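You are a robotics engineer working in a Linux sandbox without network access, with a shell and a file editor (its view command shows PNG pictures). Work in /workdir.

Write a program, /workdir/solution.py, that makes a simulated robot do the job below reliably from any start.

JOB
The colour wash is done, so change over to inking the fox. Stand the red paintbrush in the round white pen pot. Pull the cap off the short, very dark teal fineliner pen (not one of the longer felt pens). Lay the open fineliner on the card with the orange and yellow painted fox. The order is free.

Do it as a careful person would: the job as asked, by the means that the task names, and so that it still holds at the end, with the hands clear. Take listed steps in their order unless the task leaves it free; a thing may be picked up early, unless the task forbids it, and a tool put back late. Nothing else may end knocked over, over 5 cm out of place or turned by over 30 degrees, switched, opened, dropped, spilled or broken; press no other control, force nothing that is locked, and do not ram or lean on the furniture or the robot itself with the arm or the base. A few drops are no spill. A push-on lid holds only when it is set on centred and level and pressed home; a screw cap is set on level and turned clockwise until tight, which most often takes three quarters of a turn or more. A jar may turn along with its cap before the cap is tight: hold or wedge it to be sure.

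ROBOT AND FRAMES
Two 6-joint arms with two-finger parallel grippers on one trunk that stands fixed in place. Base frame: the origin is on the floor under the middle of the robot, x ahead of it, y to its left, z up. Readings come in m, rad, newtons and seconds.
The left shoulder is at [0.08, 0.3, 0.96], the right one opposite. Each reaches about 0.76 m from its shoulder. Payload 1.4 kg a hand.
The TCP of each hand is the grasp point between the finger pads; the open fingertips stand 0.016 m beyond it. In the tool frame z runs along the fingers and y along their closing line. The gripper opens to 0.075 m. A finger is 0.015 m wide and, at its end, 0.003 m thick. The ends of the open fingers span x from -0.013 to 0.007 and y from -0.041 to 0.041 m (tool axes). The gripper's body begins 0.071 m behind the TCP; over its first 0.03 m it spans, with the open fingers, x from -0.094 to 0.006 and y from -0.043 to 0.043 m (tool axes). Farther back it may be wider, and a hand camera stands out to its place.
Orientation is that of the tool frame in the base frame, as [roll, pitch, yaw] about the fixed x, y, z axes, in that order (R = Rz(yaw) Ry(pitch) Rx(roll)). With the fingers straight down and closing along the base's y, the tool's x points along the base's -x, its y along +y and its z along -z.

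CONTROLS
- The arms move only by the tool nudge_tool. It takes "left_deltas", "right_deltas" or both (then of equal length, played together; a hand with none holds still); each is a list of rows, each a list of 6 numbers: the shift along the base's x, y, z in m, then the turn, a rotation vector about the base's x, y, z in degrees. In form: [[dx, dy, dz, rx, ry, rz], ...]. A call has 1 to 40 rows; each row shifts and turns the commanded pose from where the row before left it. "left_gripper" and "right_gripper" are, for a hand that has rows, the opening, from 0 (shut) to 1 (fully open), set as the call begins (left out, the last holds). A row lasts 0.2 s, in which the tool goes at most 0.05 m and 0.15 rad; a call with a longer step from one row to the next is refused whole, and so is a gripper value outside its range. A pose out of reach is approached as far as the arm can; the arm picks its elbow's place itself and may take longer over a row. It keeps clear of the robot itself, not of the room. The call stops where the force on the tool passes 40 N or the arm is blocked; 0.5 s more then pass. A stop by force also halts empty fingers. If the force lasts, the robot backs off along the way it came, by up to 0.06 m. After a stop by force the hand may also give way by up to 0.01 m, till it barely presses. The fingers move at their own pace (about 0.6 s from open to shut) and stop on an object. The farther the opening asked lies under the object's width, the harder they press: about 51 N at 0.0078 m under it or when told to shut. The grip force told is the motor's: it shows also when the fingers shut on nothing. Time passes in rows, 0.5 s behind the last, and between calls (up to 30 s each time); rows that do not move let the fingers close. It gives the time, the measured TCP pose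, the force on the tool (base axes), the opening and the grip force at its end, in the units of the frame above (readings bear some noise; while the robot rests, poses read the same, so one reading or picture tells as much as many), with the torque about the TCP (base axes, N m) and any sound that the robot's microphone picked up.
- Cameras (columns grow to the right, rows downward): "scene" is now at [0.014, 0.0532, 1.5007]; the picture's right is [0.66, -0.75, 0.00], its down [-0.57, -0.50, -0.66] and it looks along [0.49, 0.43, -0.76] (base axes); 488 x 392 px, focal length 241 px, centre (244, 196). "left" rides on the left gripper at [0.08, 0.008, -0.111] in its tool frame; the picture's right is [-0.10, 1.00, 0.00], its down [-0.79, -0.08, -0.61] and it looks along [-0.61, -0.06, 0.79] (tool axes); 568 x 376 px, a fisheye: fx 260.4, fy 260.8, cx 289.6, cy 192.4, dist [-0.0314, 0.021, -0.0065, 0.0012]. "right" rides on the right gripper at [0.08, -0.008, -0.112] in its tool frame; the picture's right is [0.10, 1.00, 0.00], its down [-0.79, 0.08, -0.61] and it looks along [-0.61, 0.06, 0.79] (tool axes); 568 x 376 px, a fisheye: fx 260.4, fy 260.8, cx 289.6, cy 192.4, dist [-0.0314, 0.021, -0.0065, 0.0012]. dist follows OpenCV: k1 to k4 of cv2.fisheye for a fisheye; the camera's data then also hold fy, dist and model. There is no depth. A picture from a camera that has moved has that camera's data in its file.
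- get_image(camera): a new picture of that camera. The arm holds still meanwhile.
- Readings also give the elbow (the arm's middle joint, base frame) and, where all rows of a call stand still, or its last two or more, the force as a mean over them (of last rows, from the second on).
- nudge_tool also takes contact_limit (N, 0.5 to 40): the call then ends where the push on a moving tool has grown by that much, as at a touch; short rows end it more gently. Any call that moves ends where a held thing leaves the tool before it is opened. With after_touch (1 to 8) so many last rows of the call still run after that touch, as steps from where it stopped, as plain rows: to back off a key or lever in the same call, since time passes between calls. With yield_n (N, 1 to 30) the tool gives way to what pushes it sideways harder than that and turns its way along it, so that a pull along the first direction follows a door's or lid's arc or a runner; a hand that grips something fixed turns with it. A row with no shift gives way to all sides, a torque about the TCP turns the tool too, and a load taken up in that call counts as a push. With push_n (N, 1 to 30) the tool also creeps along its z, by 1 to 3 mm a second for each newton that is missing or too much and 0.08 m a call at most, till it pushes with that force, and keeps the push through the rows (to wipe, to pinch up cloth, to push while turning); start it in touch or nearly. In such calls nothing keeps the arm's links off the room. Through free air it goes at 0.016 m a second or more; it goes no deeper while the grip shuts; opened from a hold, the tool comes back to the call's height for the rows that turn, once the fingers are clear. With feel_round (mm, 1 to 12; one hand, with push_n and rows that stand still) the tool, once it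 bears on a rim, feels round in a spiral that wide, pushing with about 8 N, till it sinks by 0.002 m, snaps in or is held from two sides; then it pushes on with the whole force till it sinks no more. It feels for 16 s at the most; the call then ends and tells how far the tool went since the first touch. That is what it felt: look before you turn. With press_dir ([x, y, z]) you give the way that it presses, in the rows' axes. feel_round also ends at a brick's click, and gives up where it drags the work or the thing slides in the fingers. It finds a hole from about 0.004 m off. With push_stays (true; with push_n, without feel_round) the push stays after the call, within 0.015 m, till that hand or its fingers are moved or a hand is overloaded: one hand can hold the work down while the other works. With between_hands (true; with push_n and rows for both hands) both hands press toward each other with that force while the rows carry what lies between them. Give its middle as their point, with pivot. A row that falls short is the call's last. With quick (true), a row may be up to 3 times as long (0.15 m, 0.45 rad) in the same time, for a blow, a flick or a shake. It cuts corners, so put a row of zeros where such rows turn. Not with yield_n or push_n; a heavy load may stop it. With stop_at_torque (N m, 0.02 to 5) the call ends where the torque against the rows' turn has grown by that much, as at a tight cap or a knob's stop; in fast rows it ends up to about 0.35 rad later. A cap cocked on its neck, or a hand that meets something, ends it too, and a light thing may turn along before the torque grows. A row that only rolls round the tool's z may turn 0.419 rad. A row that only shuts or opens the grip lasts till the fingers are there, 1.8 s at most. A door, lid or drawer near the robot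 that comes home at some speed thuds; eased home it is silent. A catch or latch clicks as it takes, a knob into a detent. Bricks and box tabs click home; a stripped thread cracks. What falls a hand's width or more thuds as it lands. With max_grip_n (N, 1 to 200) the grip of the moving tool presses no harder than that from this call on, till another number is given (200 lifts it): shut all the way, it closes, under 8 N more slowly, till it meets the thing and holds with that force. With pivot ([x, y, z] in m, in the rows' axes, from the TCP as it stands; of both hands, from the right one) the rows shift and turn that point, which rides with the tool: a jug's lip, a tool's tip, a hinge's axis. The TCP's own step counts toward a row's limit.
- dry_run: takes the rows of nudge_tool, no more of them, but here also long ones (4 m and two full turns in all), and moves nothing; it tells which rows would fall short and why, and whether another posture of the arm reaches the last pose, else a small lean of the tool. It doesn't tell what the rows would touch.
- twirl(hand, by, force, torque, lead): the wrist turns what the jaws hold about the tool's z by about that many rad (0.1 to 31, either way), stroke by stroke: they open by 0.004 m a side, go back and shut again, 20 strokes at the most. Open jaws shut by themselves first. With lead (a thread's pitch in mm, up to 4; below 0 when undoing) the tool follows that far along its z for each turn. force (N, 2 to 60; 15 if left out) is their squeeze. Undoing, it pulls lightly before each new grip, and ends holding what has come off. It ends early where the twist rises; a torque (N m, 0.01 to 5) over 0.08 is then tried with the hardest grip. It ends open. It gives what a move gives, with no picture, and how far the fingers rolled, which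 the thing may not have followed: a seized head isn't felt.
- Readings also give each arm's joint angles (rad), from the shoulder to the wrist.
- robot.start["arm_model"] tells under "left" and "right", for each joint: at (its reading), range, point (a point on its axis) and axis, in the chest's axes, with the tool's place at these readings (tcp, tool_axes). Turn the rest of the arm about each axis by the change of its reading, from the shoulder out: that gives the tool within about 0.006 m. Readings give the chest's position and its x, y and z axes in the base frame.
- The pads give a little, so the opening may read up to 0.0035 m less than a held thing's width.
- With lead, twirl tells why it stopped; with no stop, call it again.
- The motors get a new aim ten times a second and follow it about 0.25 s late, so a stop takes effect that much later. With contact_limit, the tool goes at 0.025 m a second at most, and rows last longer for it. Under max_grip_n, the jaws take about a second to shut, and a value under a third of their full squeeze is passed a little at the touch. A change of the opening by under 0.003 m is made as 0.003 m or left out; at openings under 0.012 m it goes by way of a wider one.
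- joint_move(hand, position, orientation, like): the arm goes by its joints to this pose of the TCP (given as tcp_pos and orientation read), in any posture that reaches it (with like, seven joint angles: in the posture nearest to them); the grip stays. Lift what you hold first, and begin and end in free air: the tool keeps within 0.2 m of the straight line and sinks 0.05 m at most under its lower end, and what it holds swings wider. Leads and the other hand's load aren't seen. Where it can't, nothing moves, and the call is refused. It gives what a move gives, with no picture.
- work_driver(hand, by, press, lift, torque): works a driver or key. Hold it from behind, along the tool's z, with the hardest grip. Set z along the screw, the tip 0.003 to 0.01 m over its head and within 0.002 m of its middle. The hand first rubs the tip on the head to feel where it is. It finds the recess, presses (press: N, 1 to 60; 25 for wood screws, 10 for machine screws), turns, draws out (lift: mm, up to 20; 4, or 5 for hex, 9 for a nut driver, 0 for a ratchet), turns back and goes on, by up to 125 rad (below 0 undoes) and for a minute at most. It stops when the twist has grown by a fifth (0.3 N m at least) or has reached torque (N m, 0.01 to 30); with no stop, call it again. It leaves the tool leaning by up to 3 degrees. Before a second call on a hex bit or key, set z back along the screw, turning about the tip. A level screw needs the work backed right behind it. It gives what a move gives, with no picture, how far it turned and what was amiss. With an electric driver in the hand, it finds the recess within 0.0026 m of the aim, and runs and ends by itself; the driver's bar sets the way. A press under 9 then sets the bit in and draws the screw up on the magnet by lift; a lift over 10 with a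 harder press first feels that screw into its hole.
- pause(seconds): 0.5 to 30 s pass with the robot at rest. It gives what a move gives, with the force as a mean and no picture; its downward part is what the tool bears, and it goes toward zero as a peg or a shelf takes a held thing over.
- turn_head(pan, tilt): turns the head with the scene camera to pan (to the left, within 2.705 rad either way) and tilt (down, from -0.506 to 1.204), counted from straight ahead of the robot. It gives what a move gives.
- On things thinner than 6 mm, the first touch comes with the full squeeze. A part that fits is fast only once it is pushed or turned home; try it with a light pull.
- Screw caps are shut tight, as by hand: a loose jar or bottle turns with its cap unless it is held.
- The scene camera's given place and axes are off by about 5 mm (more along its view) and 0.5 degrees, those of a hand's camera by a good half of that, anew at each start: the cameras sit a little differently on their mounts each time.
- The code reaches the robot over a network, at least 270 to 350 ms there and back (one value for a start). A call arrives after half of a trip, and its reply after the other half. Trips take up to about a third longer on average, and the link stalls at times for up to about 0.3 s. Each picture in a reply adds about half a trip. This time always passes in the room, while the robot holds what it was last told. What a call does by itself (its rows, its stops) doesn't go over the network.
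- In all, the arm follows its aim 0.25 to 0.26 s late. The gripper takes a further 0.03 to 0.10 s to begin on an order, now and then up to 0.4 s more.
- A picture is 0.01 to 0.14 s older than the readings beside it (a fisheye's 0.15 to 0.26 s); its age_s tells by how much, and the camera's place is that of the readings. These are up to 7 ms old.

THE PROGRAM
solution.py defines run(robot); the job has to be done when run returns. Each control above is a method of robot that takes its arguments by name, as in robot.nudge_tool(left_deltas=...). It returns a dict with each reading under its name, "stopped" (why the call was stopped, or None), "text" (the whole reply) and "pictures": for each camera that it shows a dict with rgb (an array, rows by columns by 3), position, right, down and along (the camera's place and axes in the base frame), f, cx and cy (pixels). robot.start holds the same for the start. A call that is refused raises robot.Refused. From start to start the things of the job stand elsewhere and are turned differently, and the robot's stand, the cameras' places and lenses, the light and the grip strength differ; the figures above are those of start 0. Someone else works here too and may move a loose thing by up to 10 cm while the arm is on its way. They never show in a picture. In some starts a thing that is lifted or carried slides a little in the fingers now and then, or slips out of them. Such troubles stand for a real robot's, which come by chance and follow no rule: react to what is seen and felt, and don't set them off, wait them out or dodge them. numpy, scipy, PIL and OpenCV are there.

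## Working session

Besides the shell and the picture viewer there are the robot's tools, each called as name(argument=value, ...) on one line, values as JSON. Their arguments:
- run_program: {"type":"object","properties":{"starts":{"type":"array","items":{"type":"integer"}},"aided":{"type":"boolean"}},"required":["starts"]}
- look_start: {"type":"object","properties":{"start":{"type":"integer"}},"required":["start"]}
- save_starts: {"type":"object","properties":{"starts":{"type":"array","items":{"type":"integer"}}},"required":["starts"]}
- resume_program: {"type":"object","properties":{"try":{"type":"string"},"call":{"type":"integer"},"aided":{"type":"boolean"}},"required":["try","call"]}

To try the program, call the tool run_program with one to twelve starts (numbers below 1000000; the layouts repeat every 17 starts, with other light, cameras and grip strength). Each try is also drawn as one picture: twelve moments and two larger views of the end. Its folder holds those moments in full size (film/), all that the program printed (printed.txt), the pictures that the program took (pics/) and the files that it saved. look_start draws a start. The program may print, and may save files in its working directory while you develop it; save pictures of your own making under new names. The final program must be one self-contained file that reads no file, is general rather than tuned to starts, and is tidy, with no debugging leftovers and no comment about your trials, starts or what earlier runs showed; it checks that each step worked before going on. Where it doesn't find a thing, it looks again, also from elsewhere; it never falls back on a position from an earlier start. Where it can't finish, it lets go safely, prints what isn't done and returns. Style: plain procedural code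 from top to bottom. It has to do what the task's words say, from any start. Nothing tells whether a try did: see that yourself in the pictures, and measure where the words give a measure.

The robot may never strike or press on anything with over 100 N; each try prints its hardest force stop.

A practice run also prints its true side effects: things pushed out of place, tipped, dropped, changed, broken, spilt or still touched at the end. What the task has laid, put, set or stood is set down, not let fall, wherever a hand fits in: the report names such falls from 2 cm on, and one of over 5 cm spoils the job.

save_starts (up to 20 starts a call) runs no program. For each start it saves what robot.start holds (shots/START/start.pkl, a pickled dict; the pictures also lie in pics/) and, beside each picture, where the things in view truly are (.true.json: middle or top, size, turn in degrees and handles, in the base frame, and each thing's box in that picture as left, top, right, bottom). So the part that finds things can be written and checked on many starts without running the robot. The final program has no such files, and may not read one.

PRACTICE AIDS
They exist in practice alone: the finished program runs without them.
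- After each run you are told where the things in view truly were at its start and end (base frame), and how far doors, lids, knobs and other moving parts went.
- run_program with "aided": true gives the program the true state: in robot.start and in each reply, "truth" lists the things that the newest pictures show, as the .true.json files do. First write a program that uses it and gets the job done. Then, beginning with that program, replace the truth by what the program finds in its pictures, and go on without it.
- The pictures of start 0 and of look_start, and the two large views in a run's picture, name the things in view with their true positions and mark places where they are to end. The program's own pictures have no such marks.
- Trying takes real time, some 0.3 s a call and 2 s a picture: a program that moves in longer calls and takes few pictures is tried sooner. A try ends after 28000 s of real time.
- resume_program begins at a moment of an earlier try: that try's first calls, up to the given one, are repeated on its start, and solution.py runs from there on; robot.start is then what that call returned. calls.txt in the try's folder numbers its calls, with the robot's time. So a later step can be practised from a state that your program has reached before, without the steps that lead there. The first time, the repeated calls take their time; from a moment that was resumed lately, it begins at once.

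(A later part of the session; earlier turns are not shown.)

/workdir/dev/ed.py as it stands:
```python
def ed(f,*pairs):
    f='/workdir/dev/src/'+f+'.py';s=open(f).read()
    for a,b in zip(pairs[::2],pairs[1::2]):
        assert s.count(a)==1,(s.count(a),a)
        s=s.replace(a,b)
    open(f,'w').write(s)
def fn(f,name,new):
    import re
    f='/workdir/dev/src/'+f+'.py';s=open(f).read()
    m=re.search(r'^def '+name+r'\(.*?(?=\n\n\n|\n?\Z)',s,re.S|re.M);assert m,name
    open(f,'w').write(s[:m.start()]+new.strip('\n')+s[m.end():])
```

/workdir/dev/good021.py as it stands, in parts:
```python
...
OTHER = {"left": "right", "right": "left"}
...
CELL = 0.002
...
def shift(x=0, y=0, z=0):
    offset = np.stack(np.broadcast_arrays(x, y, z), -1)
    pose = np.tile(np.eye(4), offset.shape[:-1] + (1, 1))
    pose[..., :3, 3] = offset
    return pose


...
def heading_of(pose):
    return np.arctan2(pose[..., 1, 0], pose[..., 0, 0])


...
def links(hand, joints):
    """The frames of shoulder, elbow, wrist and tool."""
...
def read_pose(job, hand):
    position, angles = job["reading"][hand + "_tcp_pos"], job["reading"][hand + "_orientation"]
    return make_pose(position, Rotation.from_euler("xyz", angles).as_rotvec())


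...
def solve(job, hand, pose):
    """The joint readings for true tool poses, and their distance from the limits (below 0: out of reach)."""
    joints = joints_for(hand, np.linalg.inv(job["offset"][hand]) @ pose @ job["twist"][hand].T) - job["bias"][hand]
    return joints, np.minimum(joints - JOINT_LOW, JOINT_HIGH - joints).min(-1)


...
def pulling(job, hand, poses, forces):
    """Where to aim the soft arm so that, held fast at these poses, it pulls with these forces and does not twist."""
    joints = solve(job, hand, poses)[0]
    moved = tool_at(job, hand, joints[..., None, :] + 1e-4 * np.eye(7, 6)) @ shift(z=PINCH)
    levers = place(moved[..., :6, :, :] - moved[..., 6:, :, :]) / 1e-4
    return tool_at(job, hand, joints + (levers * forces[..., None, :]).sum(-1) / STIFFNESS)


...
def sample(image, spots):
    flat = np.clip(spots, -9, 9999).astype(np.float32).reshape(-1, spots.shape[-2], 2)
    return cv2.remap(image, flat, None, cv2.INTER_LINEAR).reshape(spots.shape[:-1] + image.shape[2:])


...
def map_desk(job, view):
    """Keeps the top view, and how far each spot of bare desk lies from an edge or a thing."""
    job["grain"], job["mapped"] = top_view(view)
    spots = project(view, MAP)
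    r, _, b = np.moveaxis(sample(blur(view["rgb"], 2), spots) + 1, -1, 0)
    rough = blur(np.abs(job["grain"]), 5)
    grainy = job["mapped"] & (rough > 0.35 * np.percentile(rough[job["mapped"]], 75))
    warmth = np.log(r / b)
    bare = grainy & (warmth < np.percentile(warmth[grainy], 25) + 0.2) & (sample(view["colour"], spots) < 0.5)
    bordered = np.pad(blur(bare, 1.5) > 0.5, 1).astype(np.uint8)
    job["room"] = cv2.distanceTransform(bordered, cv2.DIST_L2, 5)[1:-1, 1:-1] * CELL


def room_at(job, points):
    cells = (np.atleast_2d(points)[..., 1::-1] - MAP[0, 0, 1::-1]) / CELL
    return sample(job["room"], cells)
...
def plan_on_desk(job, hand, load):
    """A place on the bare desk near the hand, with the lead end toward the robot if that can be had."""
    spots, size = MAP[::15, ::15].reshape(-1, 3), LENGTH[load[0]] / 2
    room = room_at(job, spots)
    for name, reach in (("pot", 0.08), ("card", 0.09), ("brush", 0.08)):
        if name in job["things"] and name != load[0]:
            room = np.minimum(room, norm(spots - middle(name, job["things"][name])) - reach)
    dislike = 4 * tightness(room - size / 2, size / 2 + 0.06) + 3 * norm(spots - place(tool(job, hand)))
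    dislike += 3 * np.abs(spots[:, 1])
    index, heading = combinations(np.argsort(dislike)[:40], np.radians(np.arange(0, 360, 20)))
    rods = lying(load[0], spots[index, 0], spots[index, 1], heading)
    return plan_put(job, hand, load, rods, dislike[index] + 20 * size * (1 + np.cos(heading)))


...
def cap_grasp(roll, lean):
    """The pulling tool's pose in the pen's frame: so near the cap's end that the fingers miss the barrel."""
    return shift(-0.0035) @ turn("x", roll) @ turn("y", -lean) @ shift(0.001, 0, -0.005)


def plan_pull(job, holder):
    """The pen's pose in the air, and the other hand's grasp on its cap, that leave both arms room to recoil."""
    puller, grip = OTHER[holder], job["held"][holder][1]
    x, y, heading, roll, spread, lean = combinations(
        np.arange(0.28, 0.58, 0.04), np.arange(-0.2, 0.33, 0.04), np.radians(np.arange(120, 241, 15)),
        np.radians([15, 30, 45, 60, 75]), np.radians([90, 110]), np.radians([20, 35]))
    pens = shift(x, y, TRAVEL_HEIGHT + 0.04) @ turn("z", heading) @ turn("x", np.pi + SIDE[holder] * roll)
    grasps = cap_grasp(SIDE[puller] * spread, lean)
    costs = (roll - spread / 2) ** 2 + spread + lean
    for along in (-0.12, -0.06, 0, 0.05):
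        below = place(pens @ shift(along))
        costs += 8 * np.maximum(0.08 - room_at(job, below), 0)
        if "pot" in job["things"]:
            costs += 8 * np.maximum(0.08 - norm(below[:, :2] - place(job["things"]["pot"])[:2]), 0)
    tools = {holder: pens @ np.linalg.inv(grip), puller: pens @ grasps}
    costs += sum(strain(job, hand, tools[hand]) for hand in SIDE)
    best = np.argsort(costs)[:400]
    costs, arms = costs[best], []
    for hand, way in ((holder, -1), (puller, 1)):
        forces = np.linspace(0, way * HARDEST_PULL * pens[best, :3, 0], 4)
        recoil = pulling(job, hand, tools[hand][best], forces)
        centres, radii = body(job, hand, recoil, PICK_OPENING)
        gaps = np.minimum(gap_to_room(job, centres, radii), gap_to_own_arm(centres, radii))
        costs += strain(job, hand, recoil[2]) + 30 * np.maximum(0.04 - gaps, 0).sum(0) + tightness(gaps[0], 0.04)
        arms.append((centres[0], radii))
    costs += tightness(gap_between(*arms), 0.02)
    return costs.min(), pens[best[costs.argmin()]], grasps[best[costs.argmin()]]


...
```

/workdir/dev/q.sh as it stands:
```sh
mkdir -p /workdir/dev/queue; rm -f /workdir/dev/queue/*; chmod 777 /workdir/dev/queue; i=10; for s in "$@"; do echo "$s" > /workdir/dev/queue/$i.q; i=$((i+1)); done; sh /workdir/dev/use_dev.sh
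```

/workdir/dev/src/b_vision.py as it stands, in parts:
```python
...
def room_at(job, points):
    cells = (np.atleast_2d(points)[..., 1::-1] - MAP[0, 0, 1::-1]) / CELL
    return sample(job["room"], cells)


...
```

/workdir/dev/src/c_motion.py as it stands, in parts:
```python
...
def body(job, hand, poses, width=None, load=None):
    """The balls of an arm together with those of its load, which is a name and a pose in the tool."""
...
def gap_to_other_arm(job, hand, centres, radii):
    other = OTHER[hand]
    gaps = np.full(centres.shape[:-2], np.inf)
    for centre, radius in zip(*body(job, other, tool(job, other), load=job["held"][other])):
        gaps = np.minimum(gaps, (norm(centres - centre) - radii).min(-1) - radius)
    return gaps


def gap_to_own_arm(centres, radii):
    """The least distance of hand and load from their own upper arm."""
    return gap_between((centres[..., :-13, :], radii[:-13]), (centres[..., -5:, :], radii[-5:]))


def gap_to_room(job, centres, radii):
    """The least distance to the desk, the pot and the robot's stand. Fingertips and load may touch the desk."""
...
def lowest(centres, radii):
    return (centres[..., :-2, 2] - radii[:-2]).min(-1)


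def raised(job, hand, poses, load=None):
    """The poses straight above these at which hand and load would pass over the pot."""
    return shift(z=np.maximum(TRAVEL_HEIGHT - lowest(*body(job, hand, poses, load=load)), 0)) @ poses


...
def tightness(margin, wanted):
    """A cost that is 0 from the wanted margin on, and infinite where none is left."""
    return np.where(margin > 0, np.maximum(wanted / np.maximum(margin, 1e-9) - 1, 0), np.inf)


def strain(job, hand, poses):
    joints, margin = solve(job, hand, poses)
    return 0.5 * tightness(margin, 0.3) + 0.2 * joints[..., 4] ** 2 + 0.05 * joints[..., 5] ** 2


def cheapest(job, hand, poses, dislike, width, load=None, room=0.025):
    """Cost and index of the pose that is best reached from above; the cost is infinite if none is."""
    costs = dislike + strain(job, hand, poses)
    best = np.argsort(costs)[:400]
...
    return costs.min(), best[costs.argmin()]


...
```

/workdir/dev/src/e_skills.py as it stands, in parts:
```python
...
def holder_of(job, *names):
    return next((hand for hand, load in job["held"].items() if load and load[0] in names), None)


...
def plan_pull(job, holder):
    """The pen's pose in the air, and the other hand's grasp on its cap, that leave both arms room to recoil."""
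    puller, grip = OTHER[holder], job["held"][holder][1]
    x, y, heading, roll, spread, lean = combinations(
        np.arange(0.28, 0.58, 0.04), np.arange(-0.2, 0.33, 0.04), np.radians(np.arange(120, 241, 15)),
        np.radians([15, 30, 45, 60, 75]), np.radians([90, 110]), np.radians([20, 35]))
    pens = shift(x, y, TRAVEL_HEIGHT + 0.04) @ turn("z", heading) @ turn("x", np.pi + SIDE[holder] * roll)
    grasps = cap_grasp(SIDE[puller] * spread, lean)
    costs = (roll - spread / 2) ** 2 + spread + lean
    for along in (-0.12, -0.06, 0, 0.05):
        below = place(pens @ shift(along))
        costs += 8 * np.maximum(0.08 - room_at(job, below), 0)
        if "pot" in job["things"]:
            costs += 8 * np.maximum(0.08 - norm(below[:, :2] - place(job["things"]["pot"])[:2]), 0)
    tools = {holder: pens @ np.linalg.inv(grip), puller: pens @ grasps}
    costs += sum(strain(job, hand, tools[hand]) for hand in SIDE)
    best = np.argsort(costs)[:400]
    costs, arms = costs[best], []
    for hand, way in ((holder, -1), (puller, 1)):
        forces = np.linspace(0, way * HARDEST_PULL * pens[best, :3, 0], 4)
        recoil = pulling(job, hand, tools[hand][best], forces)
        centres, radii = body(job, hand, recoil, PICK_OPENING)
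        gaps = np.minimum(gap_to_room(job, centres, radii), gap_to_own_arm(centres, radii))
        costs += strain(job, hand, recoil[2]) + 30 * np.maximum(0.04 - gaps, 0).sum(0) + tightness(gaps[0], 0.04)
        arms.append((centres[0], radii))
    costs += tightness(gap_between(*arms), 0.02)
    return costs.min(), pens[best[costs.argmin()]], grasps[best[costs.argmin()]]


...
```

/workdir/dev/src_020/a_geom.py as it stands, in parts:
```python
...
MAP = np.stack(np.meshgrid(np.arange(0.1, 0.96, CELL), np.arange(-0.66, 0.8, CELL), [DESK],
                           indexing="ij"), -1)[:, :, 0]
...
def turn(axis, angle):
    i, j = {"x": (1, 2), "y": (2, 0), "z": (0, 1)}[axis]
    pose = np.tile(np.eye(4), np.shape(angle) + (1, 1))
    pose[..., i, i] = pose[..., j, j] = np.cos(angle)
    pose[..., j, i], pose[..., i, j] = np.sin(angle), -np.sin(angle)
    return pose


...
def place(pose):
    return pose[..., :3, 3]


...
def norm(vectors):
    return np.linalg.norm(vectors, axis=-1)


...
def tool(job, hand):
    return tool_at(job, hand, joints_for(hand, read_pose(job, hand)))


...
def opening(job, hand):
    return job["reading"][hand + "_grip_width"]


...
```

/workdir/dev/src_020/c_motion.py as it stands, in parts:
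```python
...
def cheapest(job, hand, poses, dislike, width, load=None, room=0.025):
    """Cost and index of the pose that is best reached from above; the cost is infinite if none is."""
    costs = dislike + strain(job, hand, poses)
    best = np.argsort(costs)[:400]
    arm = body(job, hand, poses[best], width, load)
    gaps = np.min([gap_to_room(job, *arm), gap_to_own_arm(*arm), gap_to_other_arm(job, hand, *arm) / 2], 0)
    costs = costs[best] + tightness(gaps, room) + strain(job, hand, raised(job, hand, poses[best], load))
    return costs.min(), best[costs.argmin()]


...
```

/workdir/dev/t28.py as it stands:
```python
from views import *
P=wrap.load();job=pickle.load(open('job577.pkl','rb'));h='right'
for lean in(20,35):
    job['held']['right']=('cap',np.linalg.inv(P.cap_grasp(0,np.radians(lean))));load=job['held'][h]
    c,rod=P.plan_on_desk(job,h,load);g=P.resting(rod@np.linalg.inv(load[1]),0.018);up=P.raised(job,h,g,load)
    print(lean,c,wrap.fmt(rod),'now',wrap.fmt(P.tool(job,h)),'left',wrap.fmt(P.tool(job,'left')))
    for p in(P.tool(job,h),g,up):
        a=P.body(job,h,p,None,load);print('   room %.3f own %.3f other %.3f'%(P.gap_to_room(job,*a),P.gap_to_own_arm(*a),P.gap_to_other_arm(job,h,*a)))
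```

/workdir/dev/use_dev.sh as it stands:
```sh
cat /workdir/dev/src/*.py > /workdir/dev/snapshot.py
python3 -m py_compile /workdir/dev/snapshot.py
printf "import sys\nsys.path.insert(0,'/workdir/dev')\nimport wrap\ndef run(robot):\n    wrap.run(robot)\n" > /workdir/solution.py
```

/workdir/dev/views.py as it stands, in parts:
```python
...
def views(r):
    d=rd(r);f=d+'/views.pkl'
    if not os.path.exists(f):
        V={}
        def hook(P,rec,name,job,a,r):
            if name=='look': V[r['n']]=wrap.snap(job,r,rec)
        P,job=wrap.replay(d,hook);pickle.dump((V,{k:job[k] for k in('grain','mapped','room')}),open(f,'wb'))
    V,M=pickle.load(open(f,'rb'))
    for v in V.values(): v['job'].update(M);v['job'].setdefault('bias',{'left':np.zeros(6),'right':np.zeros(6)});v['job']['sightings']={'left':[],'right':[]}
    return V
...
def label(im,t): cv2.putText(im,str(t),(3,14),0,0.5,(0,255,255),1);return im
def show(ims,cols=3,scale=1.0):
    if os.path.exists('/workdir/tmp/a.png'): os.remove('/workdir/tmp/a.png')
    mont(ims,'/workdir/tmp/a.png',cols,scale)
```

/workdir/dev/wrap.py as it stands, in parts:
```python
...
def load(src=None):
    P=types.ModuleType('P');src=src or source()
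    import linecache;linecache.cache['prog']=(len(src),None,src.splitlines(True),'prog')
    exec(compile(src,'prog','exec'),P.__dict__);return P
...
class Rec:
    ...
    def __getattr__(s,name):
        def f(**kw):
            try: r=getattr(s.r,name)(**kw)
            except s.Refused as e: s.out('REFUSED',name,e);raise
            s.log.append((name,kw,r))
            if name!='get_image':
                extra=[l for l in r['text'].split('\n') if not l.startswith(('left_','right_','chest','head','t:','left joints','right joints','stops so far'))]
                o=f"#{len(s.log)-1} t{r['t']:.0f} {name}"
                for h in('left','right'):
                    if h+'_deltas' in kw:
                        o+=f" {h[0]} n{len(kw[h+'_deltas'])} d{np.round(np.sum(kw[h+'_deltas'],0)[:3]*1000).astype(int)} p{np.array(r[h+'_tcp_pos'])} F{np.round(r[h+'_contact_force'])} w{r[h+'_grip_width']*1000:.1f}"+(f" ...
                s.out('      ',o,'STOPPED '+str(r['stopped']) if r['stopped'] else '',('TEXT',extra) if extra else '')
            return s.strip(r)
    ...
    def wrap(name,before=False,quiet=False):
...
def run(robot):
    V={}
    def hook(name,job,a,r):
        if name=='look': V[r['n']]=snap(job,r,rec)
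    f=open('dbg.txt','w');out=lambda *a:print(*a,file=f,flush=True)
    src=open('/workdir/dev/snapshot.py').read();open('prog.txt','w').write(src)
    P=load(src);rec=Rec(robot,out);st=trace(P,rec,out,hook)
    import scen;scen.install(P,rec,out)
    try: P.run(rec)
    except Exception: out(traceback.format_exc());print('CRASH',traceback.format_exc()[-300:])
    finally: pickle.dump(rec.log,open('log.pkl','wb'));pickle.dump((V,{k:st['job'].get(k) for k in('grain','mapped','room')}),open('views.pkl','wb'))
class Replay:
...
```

```bash
cd /workdir/dev; python3 - <<'E'
from ed import *
ed('c_motion','''    arm = body(job, hand, poses[best], width, load)
    gaps = np.min([gap_to_room(job, *arm), gap_to_own_arm(*arm), gap_to_other_arm(job, hand, *arm) / 2], 0)
    costs = costs[best] + tightness(gaps, room) + strain(job, hand, raised(job, hand, poses[best], load))
''','''    above = raised(job, hand, poses[best], load)
    arm = body(job, hand, np.linspace(poses[best], above, 3), width, load)
    gaps = np.min([gap_to_room(job, *arm), gap_to_own_arm(*arm), gap_to_other_arm(job, hand, *arm) / 2], (0, 1))
    costs = costs[best] + tightness(gaps, room) + strain(job, hand, above)
''')
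E
time python3 t28.py; cd ..; python3 - <<'E'
from PIL import Image
import glob
fs=[sorted(glob.glob('runs/026_start2055/pics/*right.png'))[-1],sorted(glob.glob('runs/027_start2055/pics/*right.png'))[-1]]+sorted(glob.glob('runs/028_start2055/pics/*right.png'))
W=Image.new('RGB',(1600,400))
for j,f in enumerate(fs[:4]): W.paste(Image.open(f).point(lambda v:int(255*(v/255)**0.5)).crop((240,130,340,230)).resize((400,400),Image.BICUBIC),(400*j,0))
W.save('tmp/a.png')
E
```

```text
20 1.89753454740866 <[0.5392 0.0039 0.7647] x[-0.94  0.34  0.  ] z[ 0.12  0.32 -0.94]> now <[0.3713 0.0403 0.9361] x[-0.99 -0.04  0.1 ] z[-0.1   0.69 -0.72]> left <[0.5648 0.0933 0.9414] x[-0.95 -0.28 -0.15] z[ 0.3  -0.67 -0.68]>
   room 0.094 own 0.174 other 0.078
   room 0.031 own 0.237 other 0.062
   room 0.083 own 0.237 other 0.054
35 1.003726295988517 <[ 0.5712 -0.0374  0.7647] x[-0.77 -0.64  0.  ] z[-0.  0. -1.]> now <[0.3713 0.0403 0.9361] x[-0.99 -0.04  0.1 ] z[-0.1   0.69 -0.72]> left <[0.5648 0.0933 0.9414] x[-0.95 -0.28 -0.15] z[ 0.3  -0.67 -0.68]>
   room 0.094 own 0.174 other 0.078
   room 0.028 own 0.239 other 0.072
   room 0.083 own 0.228 other 0.089
real	0m1.307s
user	0m0.949s
sys	0m0.193s
```

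View /workdir/tmp/a.png

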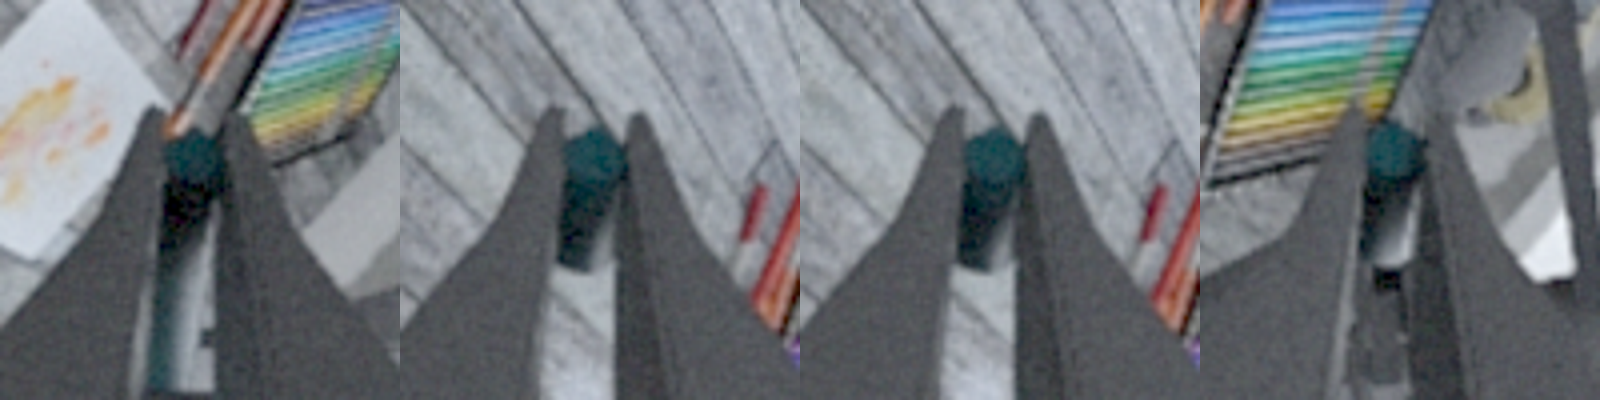

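```bash
cd /workdir/dev; cat > t29.py <<'E'
from views import *
P=wrap.load()
def inland(job):
    wide=np.argwhere(job['room']>0.03)[:,::-1].astype(np.int32)
    desk=cv2.fillConvexPoly(np.zeros(job['room'].shape,np.uint8),cv2.convexHull(wide),1)
    return cv2.distanceTransform(desk,cv2.DIST_L2,5)*P.CELL+0.03*desk
if __name__=='__main__':
  ims=[]
  for d in sorted(glob.glob('/workdir/runs/'+sys.argv[1]+'_start*')):
    V=views(d);L=pickle.load(open(d+'/log.pkl','rb'));j=None;o=[];pts=[]
    for n,(name,kw,x) in enumerate(L):
        if n in V: j=V[n]['job']
        if j and P.holder_of(j,'cap') and (name=='nudge_tool' or not pts):
            if name=='nudge_tool': j['reading']=x
            h=P.holder_of(j,'cap')
            if P.opening(j,h)>0.011: break
            pts.append(P.place(P.tool(j,h)))
    I=inland(j);e=P.room_at({'room':I},np.array(pts))
    print(d[-11:],[(int(100*a),int(100*(p[2]-.76))) for a,p in zip(e,pts)][:3],'way %.2f'%P.norm(np.diff(pts,axis=0)).sum())
    im=np.dstack([np.clip(j['room']*1500,0,255),np.clip(I*600,0,255),(j['room']>0)*90]).astype(np.uint8)
    for a,b in zip(pts,pts[1:]): cv2.arrowedLine(im,*[tuple(int(v) for v in (p[1::-1]-P.MAP[0,0,1::-1])/P.CELL) for p in(a,b)],(255,255,255),2)
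    ims.append(label(np.ascontiguousarray(im[::-1,::-1]),d[-4:]))
  show(ims,4,0.55)
E
python3 t29.py 020
```

```text
20_start182 [(7, 13), (7, 6), (7, 3)] way 0.12
20_start183 [(23, 13), (25, 6), (24, 2)] way 0.12
20_start184 [(10, 14), (10, 6), (10, 2)] way 0.13
20_start185 [(9, 14), (9, 7), (9, 6)] way 0.13
20_start186 [(21, 14), (21, 6), (21, 3)] way 0.13
20_start187 [(17, 14), (17, 8), (16, 6)] way 0.15
20_start188 [(9, 15), (9, 6), (9, 3)] way 0.13
20_start189 [(18, 13), (18, 6), (18, 2)] way 0.12
20_start190 [(19, 13), (20, 6), (19, 2)] way 0.12
20_start191 [(22, 14), (23, 6), (23, 3)] way 0.13
20_start192 [(9, 14), (10, 6), (10, 2)] way 0.13
20_start193 [(10, 14), (11, 6), (10, 2)] way 0.13
```

View /workdir/tmp/a.png

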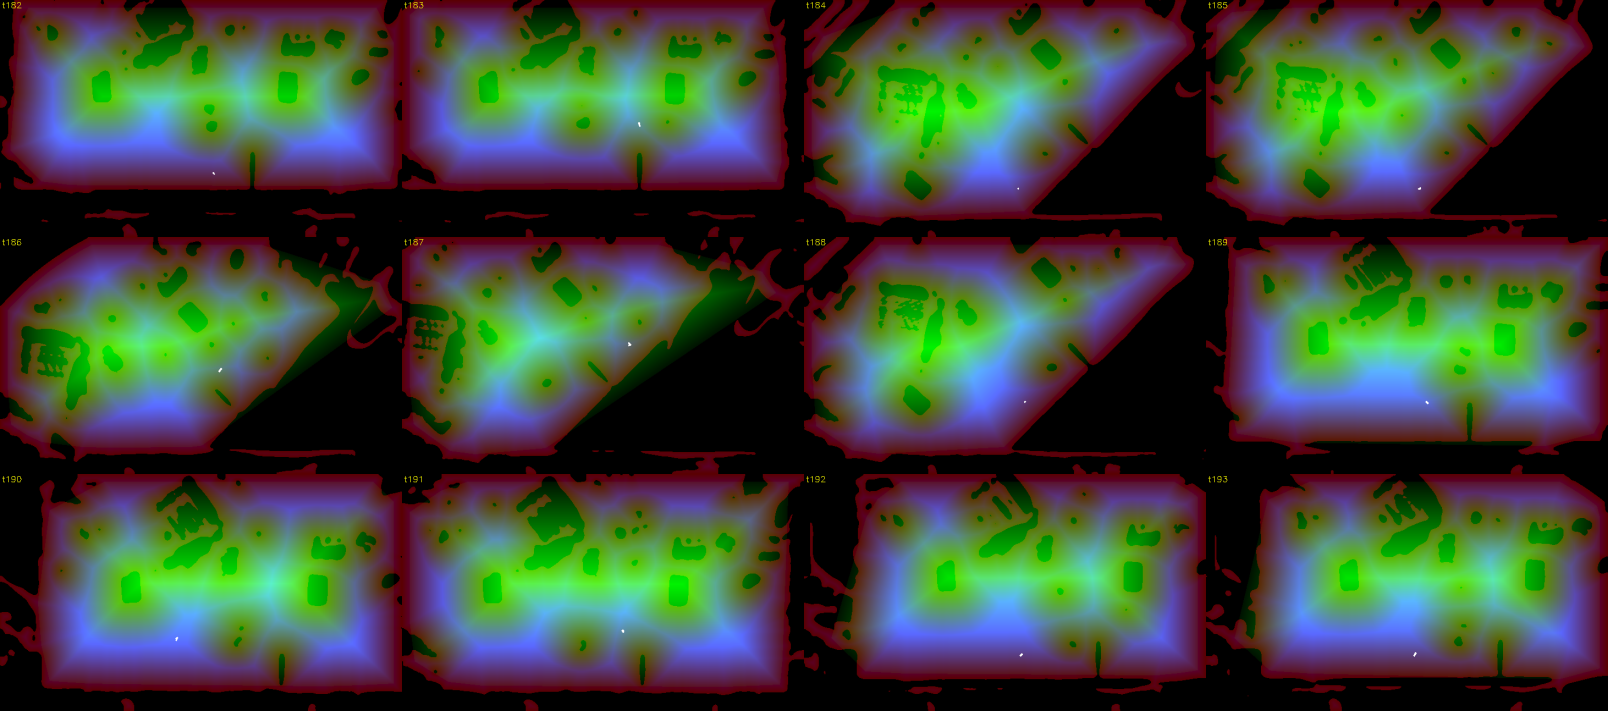

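```bash
cd /workdir/dev; python3 - <<'E'
from ed import *
ed('b_vision','''    """Keeps the top view, and how far each spot of bare desk lies from an edge or a thing."""
''','''    """Keeps the top view, the room that each spot of bare desk has round it, and each spot's distance from the edge."""
''','''cv2.DIST_L2, 5)[1:-1, 1:-1] * CELL
''','''cv2.DIST_L2, 5)[1:-1, 1:-1] * CELL
    outline = cv2.convexHull(cv2.findNonZero(np.uint8(job["room"] > 0.04)))
    inner = cv2.fillConvexPoly(np.zeros(bare.shape, np.uint8), outline, 1)
    job["inland"] = cv2.distanceTransform(inner, cv2.DIST_L2, 5) * CELL + 0.04
''')
fn('b_vision','room_at','''def on_map(chart, points):
    return sample(chart, (np.atleast_2d(points)[..., 1::-1] - MAP[0, 0, 1::-1]) / CELL)


def room_at(job, points):
    return on_map(job["room"], points)


def edge_risk(job, points):
    """From 0 to nearly 1: how readily a thing that falls at these points would roll off the desk."""
    return np.maximum(1 - on_map(job["inland"], points) / 0.28, 0) ** 2
''')
ed('e_skills','''    dislike += 3 * np.abs(spots[:, 1])
''','''    dislike += 3 * np.abs(spots[:, 1]) + 8 * edge_risk(job, spots)
''','''    costs = (roll - spread / 2) ** 2 + spread + lean
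''','''    costs = (roll - spread / 2) ** 2 + spread + lean + 8 * edge_risk(job, place(pens @ shift(0.12)))
''','''    """A place on the bare desk near the hand, with the lead end toward the robot if that can be had."""
''','''    """A place well within the bare desk and near the hand, with the lead end toward the robot if that can be had."""
''')
E
sed -i "s/for k in('grain','mapped','room')/for k in('grain','mapped','room','inland')/" wrap.py
python3 - <<'E'
s=open('views.py').read()
s=s.replace("    for v in V.values(): v['job'].update(M)","    if 'inland' not in M: M['inland']=cv2.distanceTransform(cv2.fillConvexPoly(np.zeros(M['room'].shape,np.uint8),cv2.convexHull(cv2.findNonZero(np.uint8(M['room']>0.04))),1),cv2.DIST_L2,5)*0.002+0.04\n    for v in V.values(): v['job'].update(M)")
open('views.py','w').write(s)
E
cat > t30.py <<'E'
from views import *
from scipy.spatial.transform import Rotation as R
def put(P,job,h,pose):
    T=P.links(h,P.solve(job,h,pose)[0])[3]
    job['reading']=dict(job['reading'],**{h+'_tcp_pos':T[:3,3],h+'_orientation':R.from_matrix(T[:3,:3]).as_euler('xyz'),h+'_grip_width':0.0086})
Ps=[wrap.load(open('good021.py').read()),wrap.load()]
seen=set()
for d in sorted(glob.glob('/workdir/runs/020_start*')+glob.glob('/workdir/runs/016_start*'),key=lambda d:int(d.split('start')[1])%17):
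    k=int(d.split('start')[1])%17
    if k in seen: continue
    seen.add(k);V=views(d);o=[]
    for P in Ps:
        job=copy.deepcopy(next(v['job'] for v in V.values() if any(v['job']['held'].values())));h=P.holder_of(job,'pen');pu=P.OTHER[h]
        c,pen,g=P.plan_pull(job,h);F=14*pen[:3,0];I=lambda T:int(100*Ps[1].on_map(job['inland'],P.place(T))[0]);Rm=lambda T:int(100*P.room_at(job,P.place(T))[0])
        a=P.pulling(job,pu,pen@g,F);b=P.pulling(job,h,pen@np.linalg.inv(job['held'][h][1]),-F);put(P,job,pu,a);put(P,job,h,b)
        job['held'][pu]=('cap',np.linalg.inv(P.cap_grasp(0,np.arcsin(-g[0,2]))))
        c2,rod=P.plan_on_desk(job,pu,job['held'][pu])
        o.append(f"{c:.1f} {P.place(pen)[:2].round(2)} h{np.degrees(P.heading_of(pen))%360:.0f} m{P.solve(job,pu,a)[1]:.2f},{P.solve(job,h,b)[1]:.2f} rec{100*P.norm(P.place(a-pen)):.0f} edge {I(a)} room {Rm(a)},{Rm(b)}; put {c2:.1f} edge {I(rod)} room {Rm(rod)}")
    print(k,h[0],' || '.join(o))
E
python3 t30.py
```

```text
0 l 2.6 [0.48 0.2 ] h210 m0.31,1.01 rec8 edge 12 room 7,15; put 1.2 edge 8 room 6 || 3.9 [0.48 0.32] h135 m0.35,0.31 rec14 edge 20 room 11,12; put 5.8 edge 20 room 6
1 l 3.0 [0.44 0.08] h180 m0.79,0.91 rec9 edge 14 room 13,10; put 0.7 edge 9 room 7 || 2.7 [0.56 0.12] h165 m0.72,0.62 rec11 edge 28 room 17,4; put 0.9 edge 23 room 14
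2 l 2.4 [0.44 0.16] h195 m0.86,0.77 rec9 edge 17 room 14,7; put 0.7 edge 18 room 14 || 2.7 [ 0.56 -0.04] h165 m1.00,0.34 rec9 edge 29 room 9,1; put 0.7 edge 24 room 14
3 r 2.6 [0.4  0.12] h210 m0.33,0.84 rec8 edge 17 room 14,9; put 1.0 edge 19 room 19 || 2.7 [ 0.56 -0.2 ] h180 m0.52,0.78 rec10 edge 30 room 8,9; put 1.0 edge 28 room 11
4 l 2.4 [0.4  0.04] h210 m0.51,0.74 rec7 edge 17 room 9,6; put 0.6 edge 23 room 11 || 2.9 [ 0.48 -0.08] h225 m0.49,0.72 rec7 edge 26 room 8,4; put 0.8 edge 26 room 10
5 r 2.4 [0.44 0.  ] h180 m0.74,1.17 rec9 edge 15 room 14,7; put 0.5 edge 13 room 11 || 3.1 [0.56 0.04] h165 m0.85,0.85 rec9 edge 28 room 17,0; put 0.7 edge 24 room 20
6 r 2.5 [0.44 0.08] h195 m0.57,0.98 rec8 edge 16 room 14,9; put 0.6 edge 13 room 11 || 2.9 [ 0.56 -0.2 ] h195 m0.58,0.54 rec12 edge 26 room 10,8; put 0.9 edge 28 room 14
7 l 2.3 [ 0.4  -0.08] h195 m0.50,0.77 rec7 edge 12 room 8,9; put 1.2 edge 24 room 10 || 3.0 [ 0.56 -0.16] h210 m0.45,0.42 rec8 edge 28 room 9,1; put 0.9 edge 27 room 13
8 l 2.4 [0.44 0.16] h195 m0.93,0.72 rec9 edge 13 room 12,11; put 0.9 edge 8 room 7 || 3.1 [ 0.56 -0.12] h210 m0.50,0.69 rec7 edge 27 room 10,0; put 1.0 edge 25 room 10
9 l 2.4 [0.36 0.04] h210 m0.58,0.71 rec9 edge 8 room 7,11; put 0.6 edge 6 room 6 || 3.5 [0.48 0.12] h195 m0.56,0.31 rec8 edge 24 room 14,0; put 1.1 edge 23 room 14
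10 l 2.5 [0.44 0.08] h180 m0.96,0.97 rec9 edge 16 room 11,10; put 0.8 edge 11 room 9 || 2.7 [ 0.56 -0.12] h195 m0.77,0.68 rec8 edge 29 room 7,1; put 1.0 edge 29 room 9
11 r 2.7 [0.4 0. ] h195 m0.56,1.03 rec8 edge 17 room 8,8; put 0.7 edge 12 room 11 || 2.9 [ 0.52 -0.2 ] h180 m0.54,0.80 rec10 edge 26 room 10,9; put 0.8 edge 29 room 13
12 l 2.4 [ 0.52 -0.08] h165 m0.87,0.34 rec9 edge 18 room 7,11; put 0.8 edge 7 room 6 || 3.3 [ 0.56 -0.08] h210 m0.54,0.74 rec7 edge 24 room 9,2; put 1.0 edge 25 room 10
13 l 2.4 [0.52 0.  ] h180 m0.82,0.83 rec9 edge 17 room 8,6; put 0.8 edge 24 room 9 || 3.5 [ 0.56 -0.04] h210 m0.35,0.77 rec5 edge 24 room 10,2; put 1.0 edge 30 room 6
14 l 2.2 [0.44 0.04] h180 m0.71,0.93 rec9 edge 17 room 12,9; put 0.7 edge 10 room 9 || 2.5 [0.52 0.08] h180 m0.68,0.55 rec9 edge 26 room 16,6; put 1.2 edge 22 room 16
15 l 2.4 [0.36 0.08] h210 m0.47,0.90 rec7 edge 13 room 12,8; put 0.7 edge 9 room 8 || 3.8 [0.44 0.2 ] h210 m0.39,0.70 rec8 edge 21 room 17,1; put 0.9 edge 26 room 8
16 l 2.4 [0.36 0.12] h225 m0.51,0.79 rec7 edge 11 room 10,6; put 0.8 edge 18 room 7 || 4.3 [0.52 0.12] h210 m0.27,0.44 rec8 edge 22 room 9,8; put 0.8 edge 24 room 9
```

```bash
cd /workdir/dev; python3 - <<'E'
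from ed import *
ed('b_vision','''points) / 0.28, 0) ** 2''','''points) / 0.25, 0) ** 2''')
ed('e_skills','''    for along in (-0.12, -0.06, 0, 0.05):
''','''    for along in (-0.17, -0.11, -0.05, 0.02, 0.09):
''','''        arms.append((centres[0], radii))
''','''        costs += 15 * norm(place(recoil[1] - recoil[0]))
        arms.append((centres[0], radii))
''')
E
python3 t30.py | sed 's/ .* ||//'
```

```text
0 6.5 [0.48 0.32] h135 m0.35,0.31 rec14 edge 20 room 11,12; put 5.3 edge 18 room 9
1 4.8 [0.52 0.08] h150 m0.76,0.53 rec10 edge 24 room 20,12; put 1.1 edge 19 room 13
2 4.7 [0.52 0.  ] h150 m0.92,0.40 rec9 edge 26 room 15,3; put 0.7 edge 21 room 14
3 4.8 [ 0.48 -0.04] h135 m0.35,0.61 rec5 edge 27 room 6,11; put 0.7 edge 31 room 13
4 4.8 [0.44 0.08] h225 m0.48,0.82 rec6 edge 23 room 8,7; put 0.5 edge 23 room 11
5 5.3 [ 0.52 -0.04] h135 m0.32,0.64 rec5 edge 27 room 11,6; put 0.7 edge 22 room 16
6 5.3 [0.48 0.04] h225 m0.68,0.25 rec9 edge 21 room 10,9; put 1.4 edge 22 room 16
7 5.2 [0.48 0.  ] h225 m0.43,0.88 rec5 edge 23 room 5,7; put 0.6 edge 30 room 10
8 5.5 [ 0.56 -0.12] h195 m0.54,0.43 rec7 edge 27 room 7,1; put 1.0 edge 25 room 10
9 5.3 [0.48 0.08] h195 m0.54,0.33 rec8 edge 21 room 10,4; put 1.2 edge 20 room 15
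10 5.1 [ 0.52 -0.12] h195 m0.38,0.79 rec6 edge 27 room 7,2; put 1.1 edge 35 room 7
11 4.8 [ 0.48 -0.08] h135 m0.45,0.68 rec6 edge 27 room 7,10; put 0.7 edge 29 room 15
12 5.2 [ 0.56 -0.12] h210 m0.45,0.44 rec5 edge 25 room 10,4; put 1.1 edge 25 room 8
13 5.4 [ 0.56 -0.04] h210 m0.35,0.77 rec5 edge 24 room 10,2; put 1.0 edge 24 room 7
14 4.7 [0.48 0.08] h165 m0.73,0.42 rec10 edge 22 room 17,8; put 1.1 edge 20 room 16
15 5.9 [0.48 0.12] h195 m0.72,0.33 rec9 edge 24 room 14,0; put 0.8 edge 23 room 11
16 5.9 [0.44 0.2 ] h225 m0.32,0.69 rec5 edge 22 room 13,5; put 0.9 edge 22 room 8
```

```bash
cd /workdir/dev; cat > t31.py <<'E'
from views import *
P=wrap.load();seen=set()
for d in sorted(glob.glob('/workdir/runs/020_start*')+glob.glob('/workdir/runs/016_start*'),key=lambda d:int(d.split('start')[1])%17):
    k=int(d.split('start')[1])%17;V=views(d)
    job=copy.deepcopy(next(v['job'] for v in V.values() if any(v['job']['held'].values())));h=P.holder_of(job,'pen');pu=P.OTHER[h]
    c,pen,g=P.plan_pull(job,h);F=np.outer(np.arange(0,37,4),pen[:3,0])
    card=job['things']['card'];hd=np.degrees(P.heading_of(card))%90;C=P.shift(*P.place(card))@P.turn('z',np.radians(45 if 20<hd<70 else 0))
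    o=[]
    for hand,T,s in((h,pen@np.linalg.inv(job['held'][h][1]),-1),(pu,pen@g,1)):
        Q=P.pulling(job,hand,T,s*F);ce,r=P.body(job,hand,Q,0.009,job['held'][hand]);gs=[]
        for x,y,rad,top in((0.11,-0.109,0.04,0.875),(0.092,-0.202,0.02,0.86),(0.09,0.484,0.07,0.94)):
            p=P.place(C@P.shift(x,y));gs.append((np.hypot(np.maximum(P.norm(ce[...,:2]-p[:2])-rad,0),np.maximum(ce[...,2]-top,0))-r).min())
        o.append(f"things {min(gs)*100:.0f} room {P.gap_to_room(job,ce,r).min()*100:.0f} low {P.lowest(ce,r).min():.3f} margin24 {P.solve(job,hand,Q)[1][6]:.2f}")
    print(k,*o,sep=' | ')
E
python3 t31.py; sh q.sh
```

```text
0 | things 24 room 7 low 0.923 margin24 0.29 | things 28 room 3 low 0.904 margin24 0.34
0 | things 27 room 7 low 0.923 margin24 0.27 | things 30 room 3 low 0.904 margin24 0.37
1 | things 19 room 9 low 0.920 margin24 0.55 | things 29 room 8 low 0.880 margin24 0.76
1 | things 15 room 9 low 0.921 margin24 0.62 | things 25 room 9 low 0.864 margin24 0.76
2 | things 12 room 7 low 0.920 margin24 0.38 | things 24 room 10 low 0.874 margin24 0.92
2 | things 20 room 12 low 0.921 margin24 0.44 | things 20 room 5 low 0.899 margin24 0.39
3 | things 14 room 9 low 0.920 margin24 0.45 | things 21 room 6 low 0.899 margin24 0.33
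3 | things 14 room 8 low 0.921 margin24 0.53 | things 18 room 5 low 0.899 margin24 0.33
4 | things 20 room 11 low 0.915 margin24 0.96 | things 19 room 7 low 0.894 margin24 0.43
4 | things 24 room 11 low 0.915 margin24 0.75 | things 20 room 7 low 0.900 margin24 0.35
5 | things 14 room 11 low 0.921 margin24 0.48 | things 24 room 8 low 0.900 margin24 0.35
5 | things 21 room 8 low 0.922 margin24 0.71 | things 23 room 5 low 0.893 margin24 0.30
6 | things 21 room 7 low 0.920 margin24 0.23 | things 33 room 5 low 0.903 margin24 0.68
6 | things 14 room 10 low 0.921 margin24 0.59 | things 20 room 10 low 0.897 margin24 0.43
7 | things 16 room 11 low 0.921 margin24 0.88 | things 20 room 6 low 0.900 margin24 0.35
8 | things 10 room 8 low 0.921 margin24 0.42 | things 19 room 6 low 0.890 margin24 0.48
9 | things 10 room 8 low 0.917 margin24 0.30 | things 26 room 5 low 0.901 margin24 0.43
10 | things 11 room 7 low 0.920 margin24 0.79 | things 18 room 7 low 0.910 margin24 0.31
11 | things 14 room 9 low 0.920 margin24 0.53 | things 21 room 6 low 0.896 margin24 0.41
12 | things 13 room 8 low 0.921 margin24 0.44 | things 21 room 9 low 0.900 margin24 0.36
13 | things 14 room 10 low 0.922 margin24 0.64 | things 21 room 8 low 0.899 margin24 0.32
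14 | things 12 room 9 low 0.919 margin24 0.50 | things 26 room 7 low 0.896 margin24 0.61
15 | things 9 room 8 low 0.915 margin24 0.30 | things 25 room 8 low 0.875 margin24 0.60
16 | things 6 room 11 low 0.907 margin24 0.78 | things 23 room 5 low 0.879 margin24 0.21
```

```bash
cd /workdir; ls; ls dev dev/src; cat solution.py | head -30; wc -l dev/src/*.py
```

```text
__pycache__
dev
pics
runs
shots
solution.py
start0
tmp
dev:
__pycache__
aid.py
col.py
e2.py
e3.py
ed.py
fing.py
fric.py
frompics.py
good011.py
good013.py
good021.py
hand.pkl
job577.pkl
kin0.py
lg.sh
lib0.py
map2.pkl
mkmap.py
mkthick.py
mont.py
mount.py
mount2.py
mount3.py
off.py
old010.py
pics.py
pt.sh
pulltest.py
q.sh
queue
reg.py
regs.pkl
scen.py
snapshot.py
src
src_020
t1.py
t10.py
t11.py
t12.py
t13.py
t14.py
t15.py
t16.py
t17.py
t18.py
t19.py
t2.py
t20.py
t21.py
t22.py
t23.py
t24.py
t25.py
t26.py
t27.py
t28.py
t29.py
t3.py
t30.py
t31.py
t4.py
t5.py
t6.py
t7.py
t8.py
t9.py
thick.pkl
use_dev.sh
views.py
wrap.py

dev/src:
a_geom.py
b_vision.py
c_motion.py
d_find.py
e_skills.py
f_run.py
import sys
sys.path.insert(0,'/workdir/dev')
import wrap
def run(robot):
    wrap.run(robot)
  239 dev/src/a_geom.py
  335 dev/src/b_vision.py
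  181 dev/src/c_motion.py
  128 dev/src/d_find.py
  263 dev/src/e_skills.py
  189 dev/src/f_run.py
 1335 total
```

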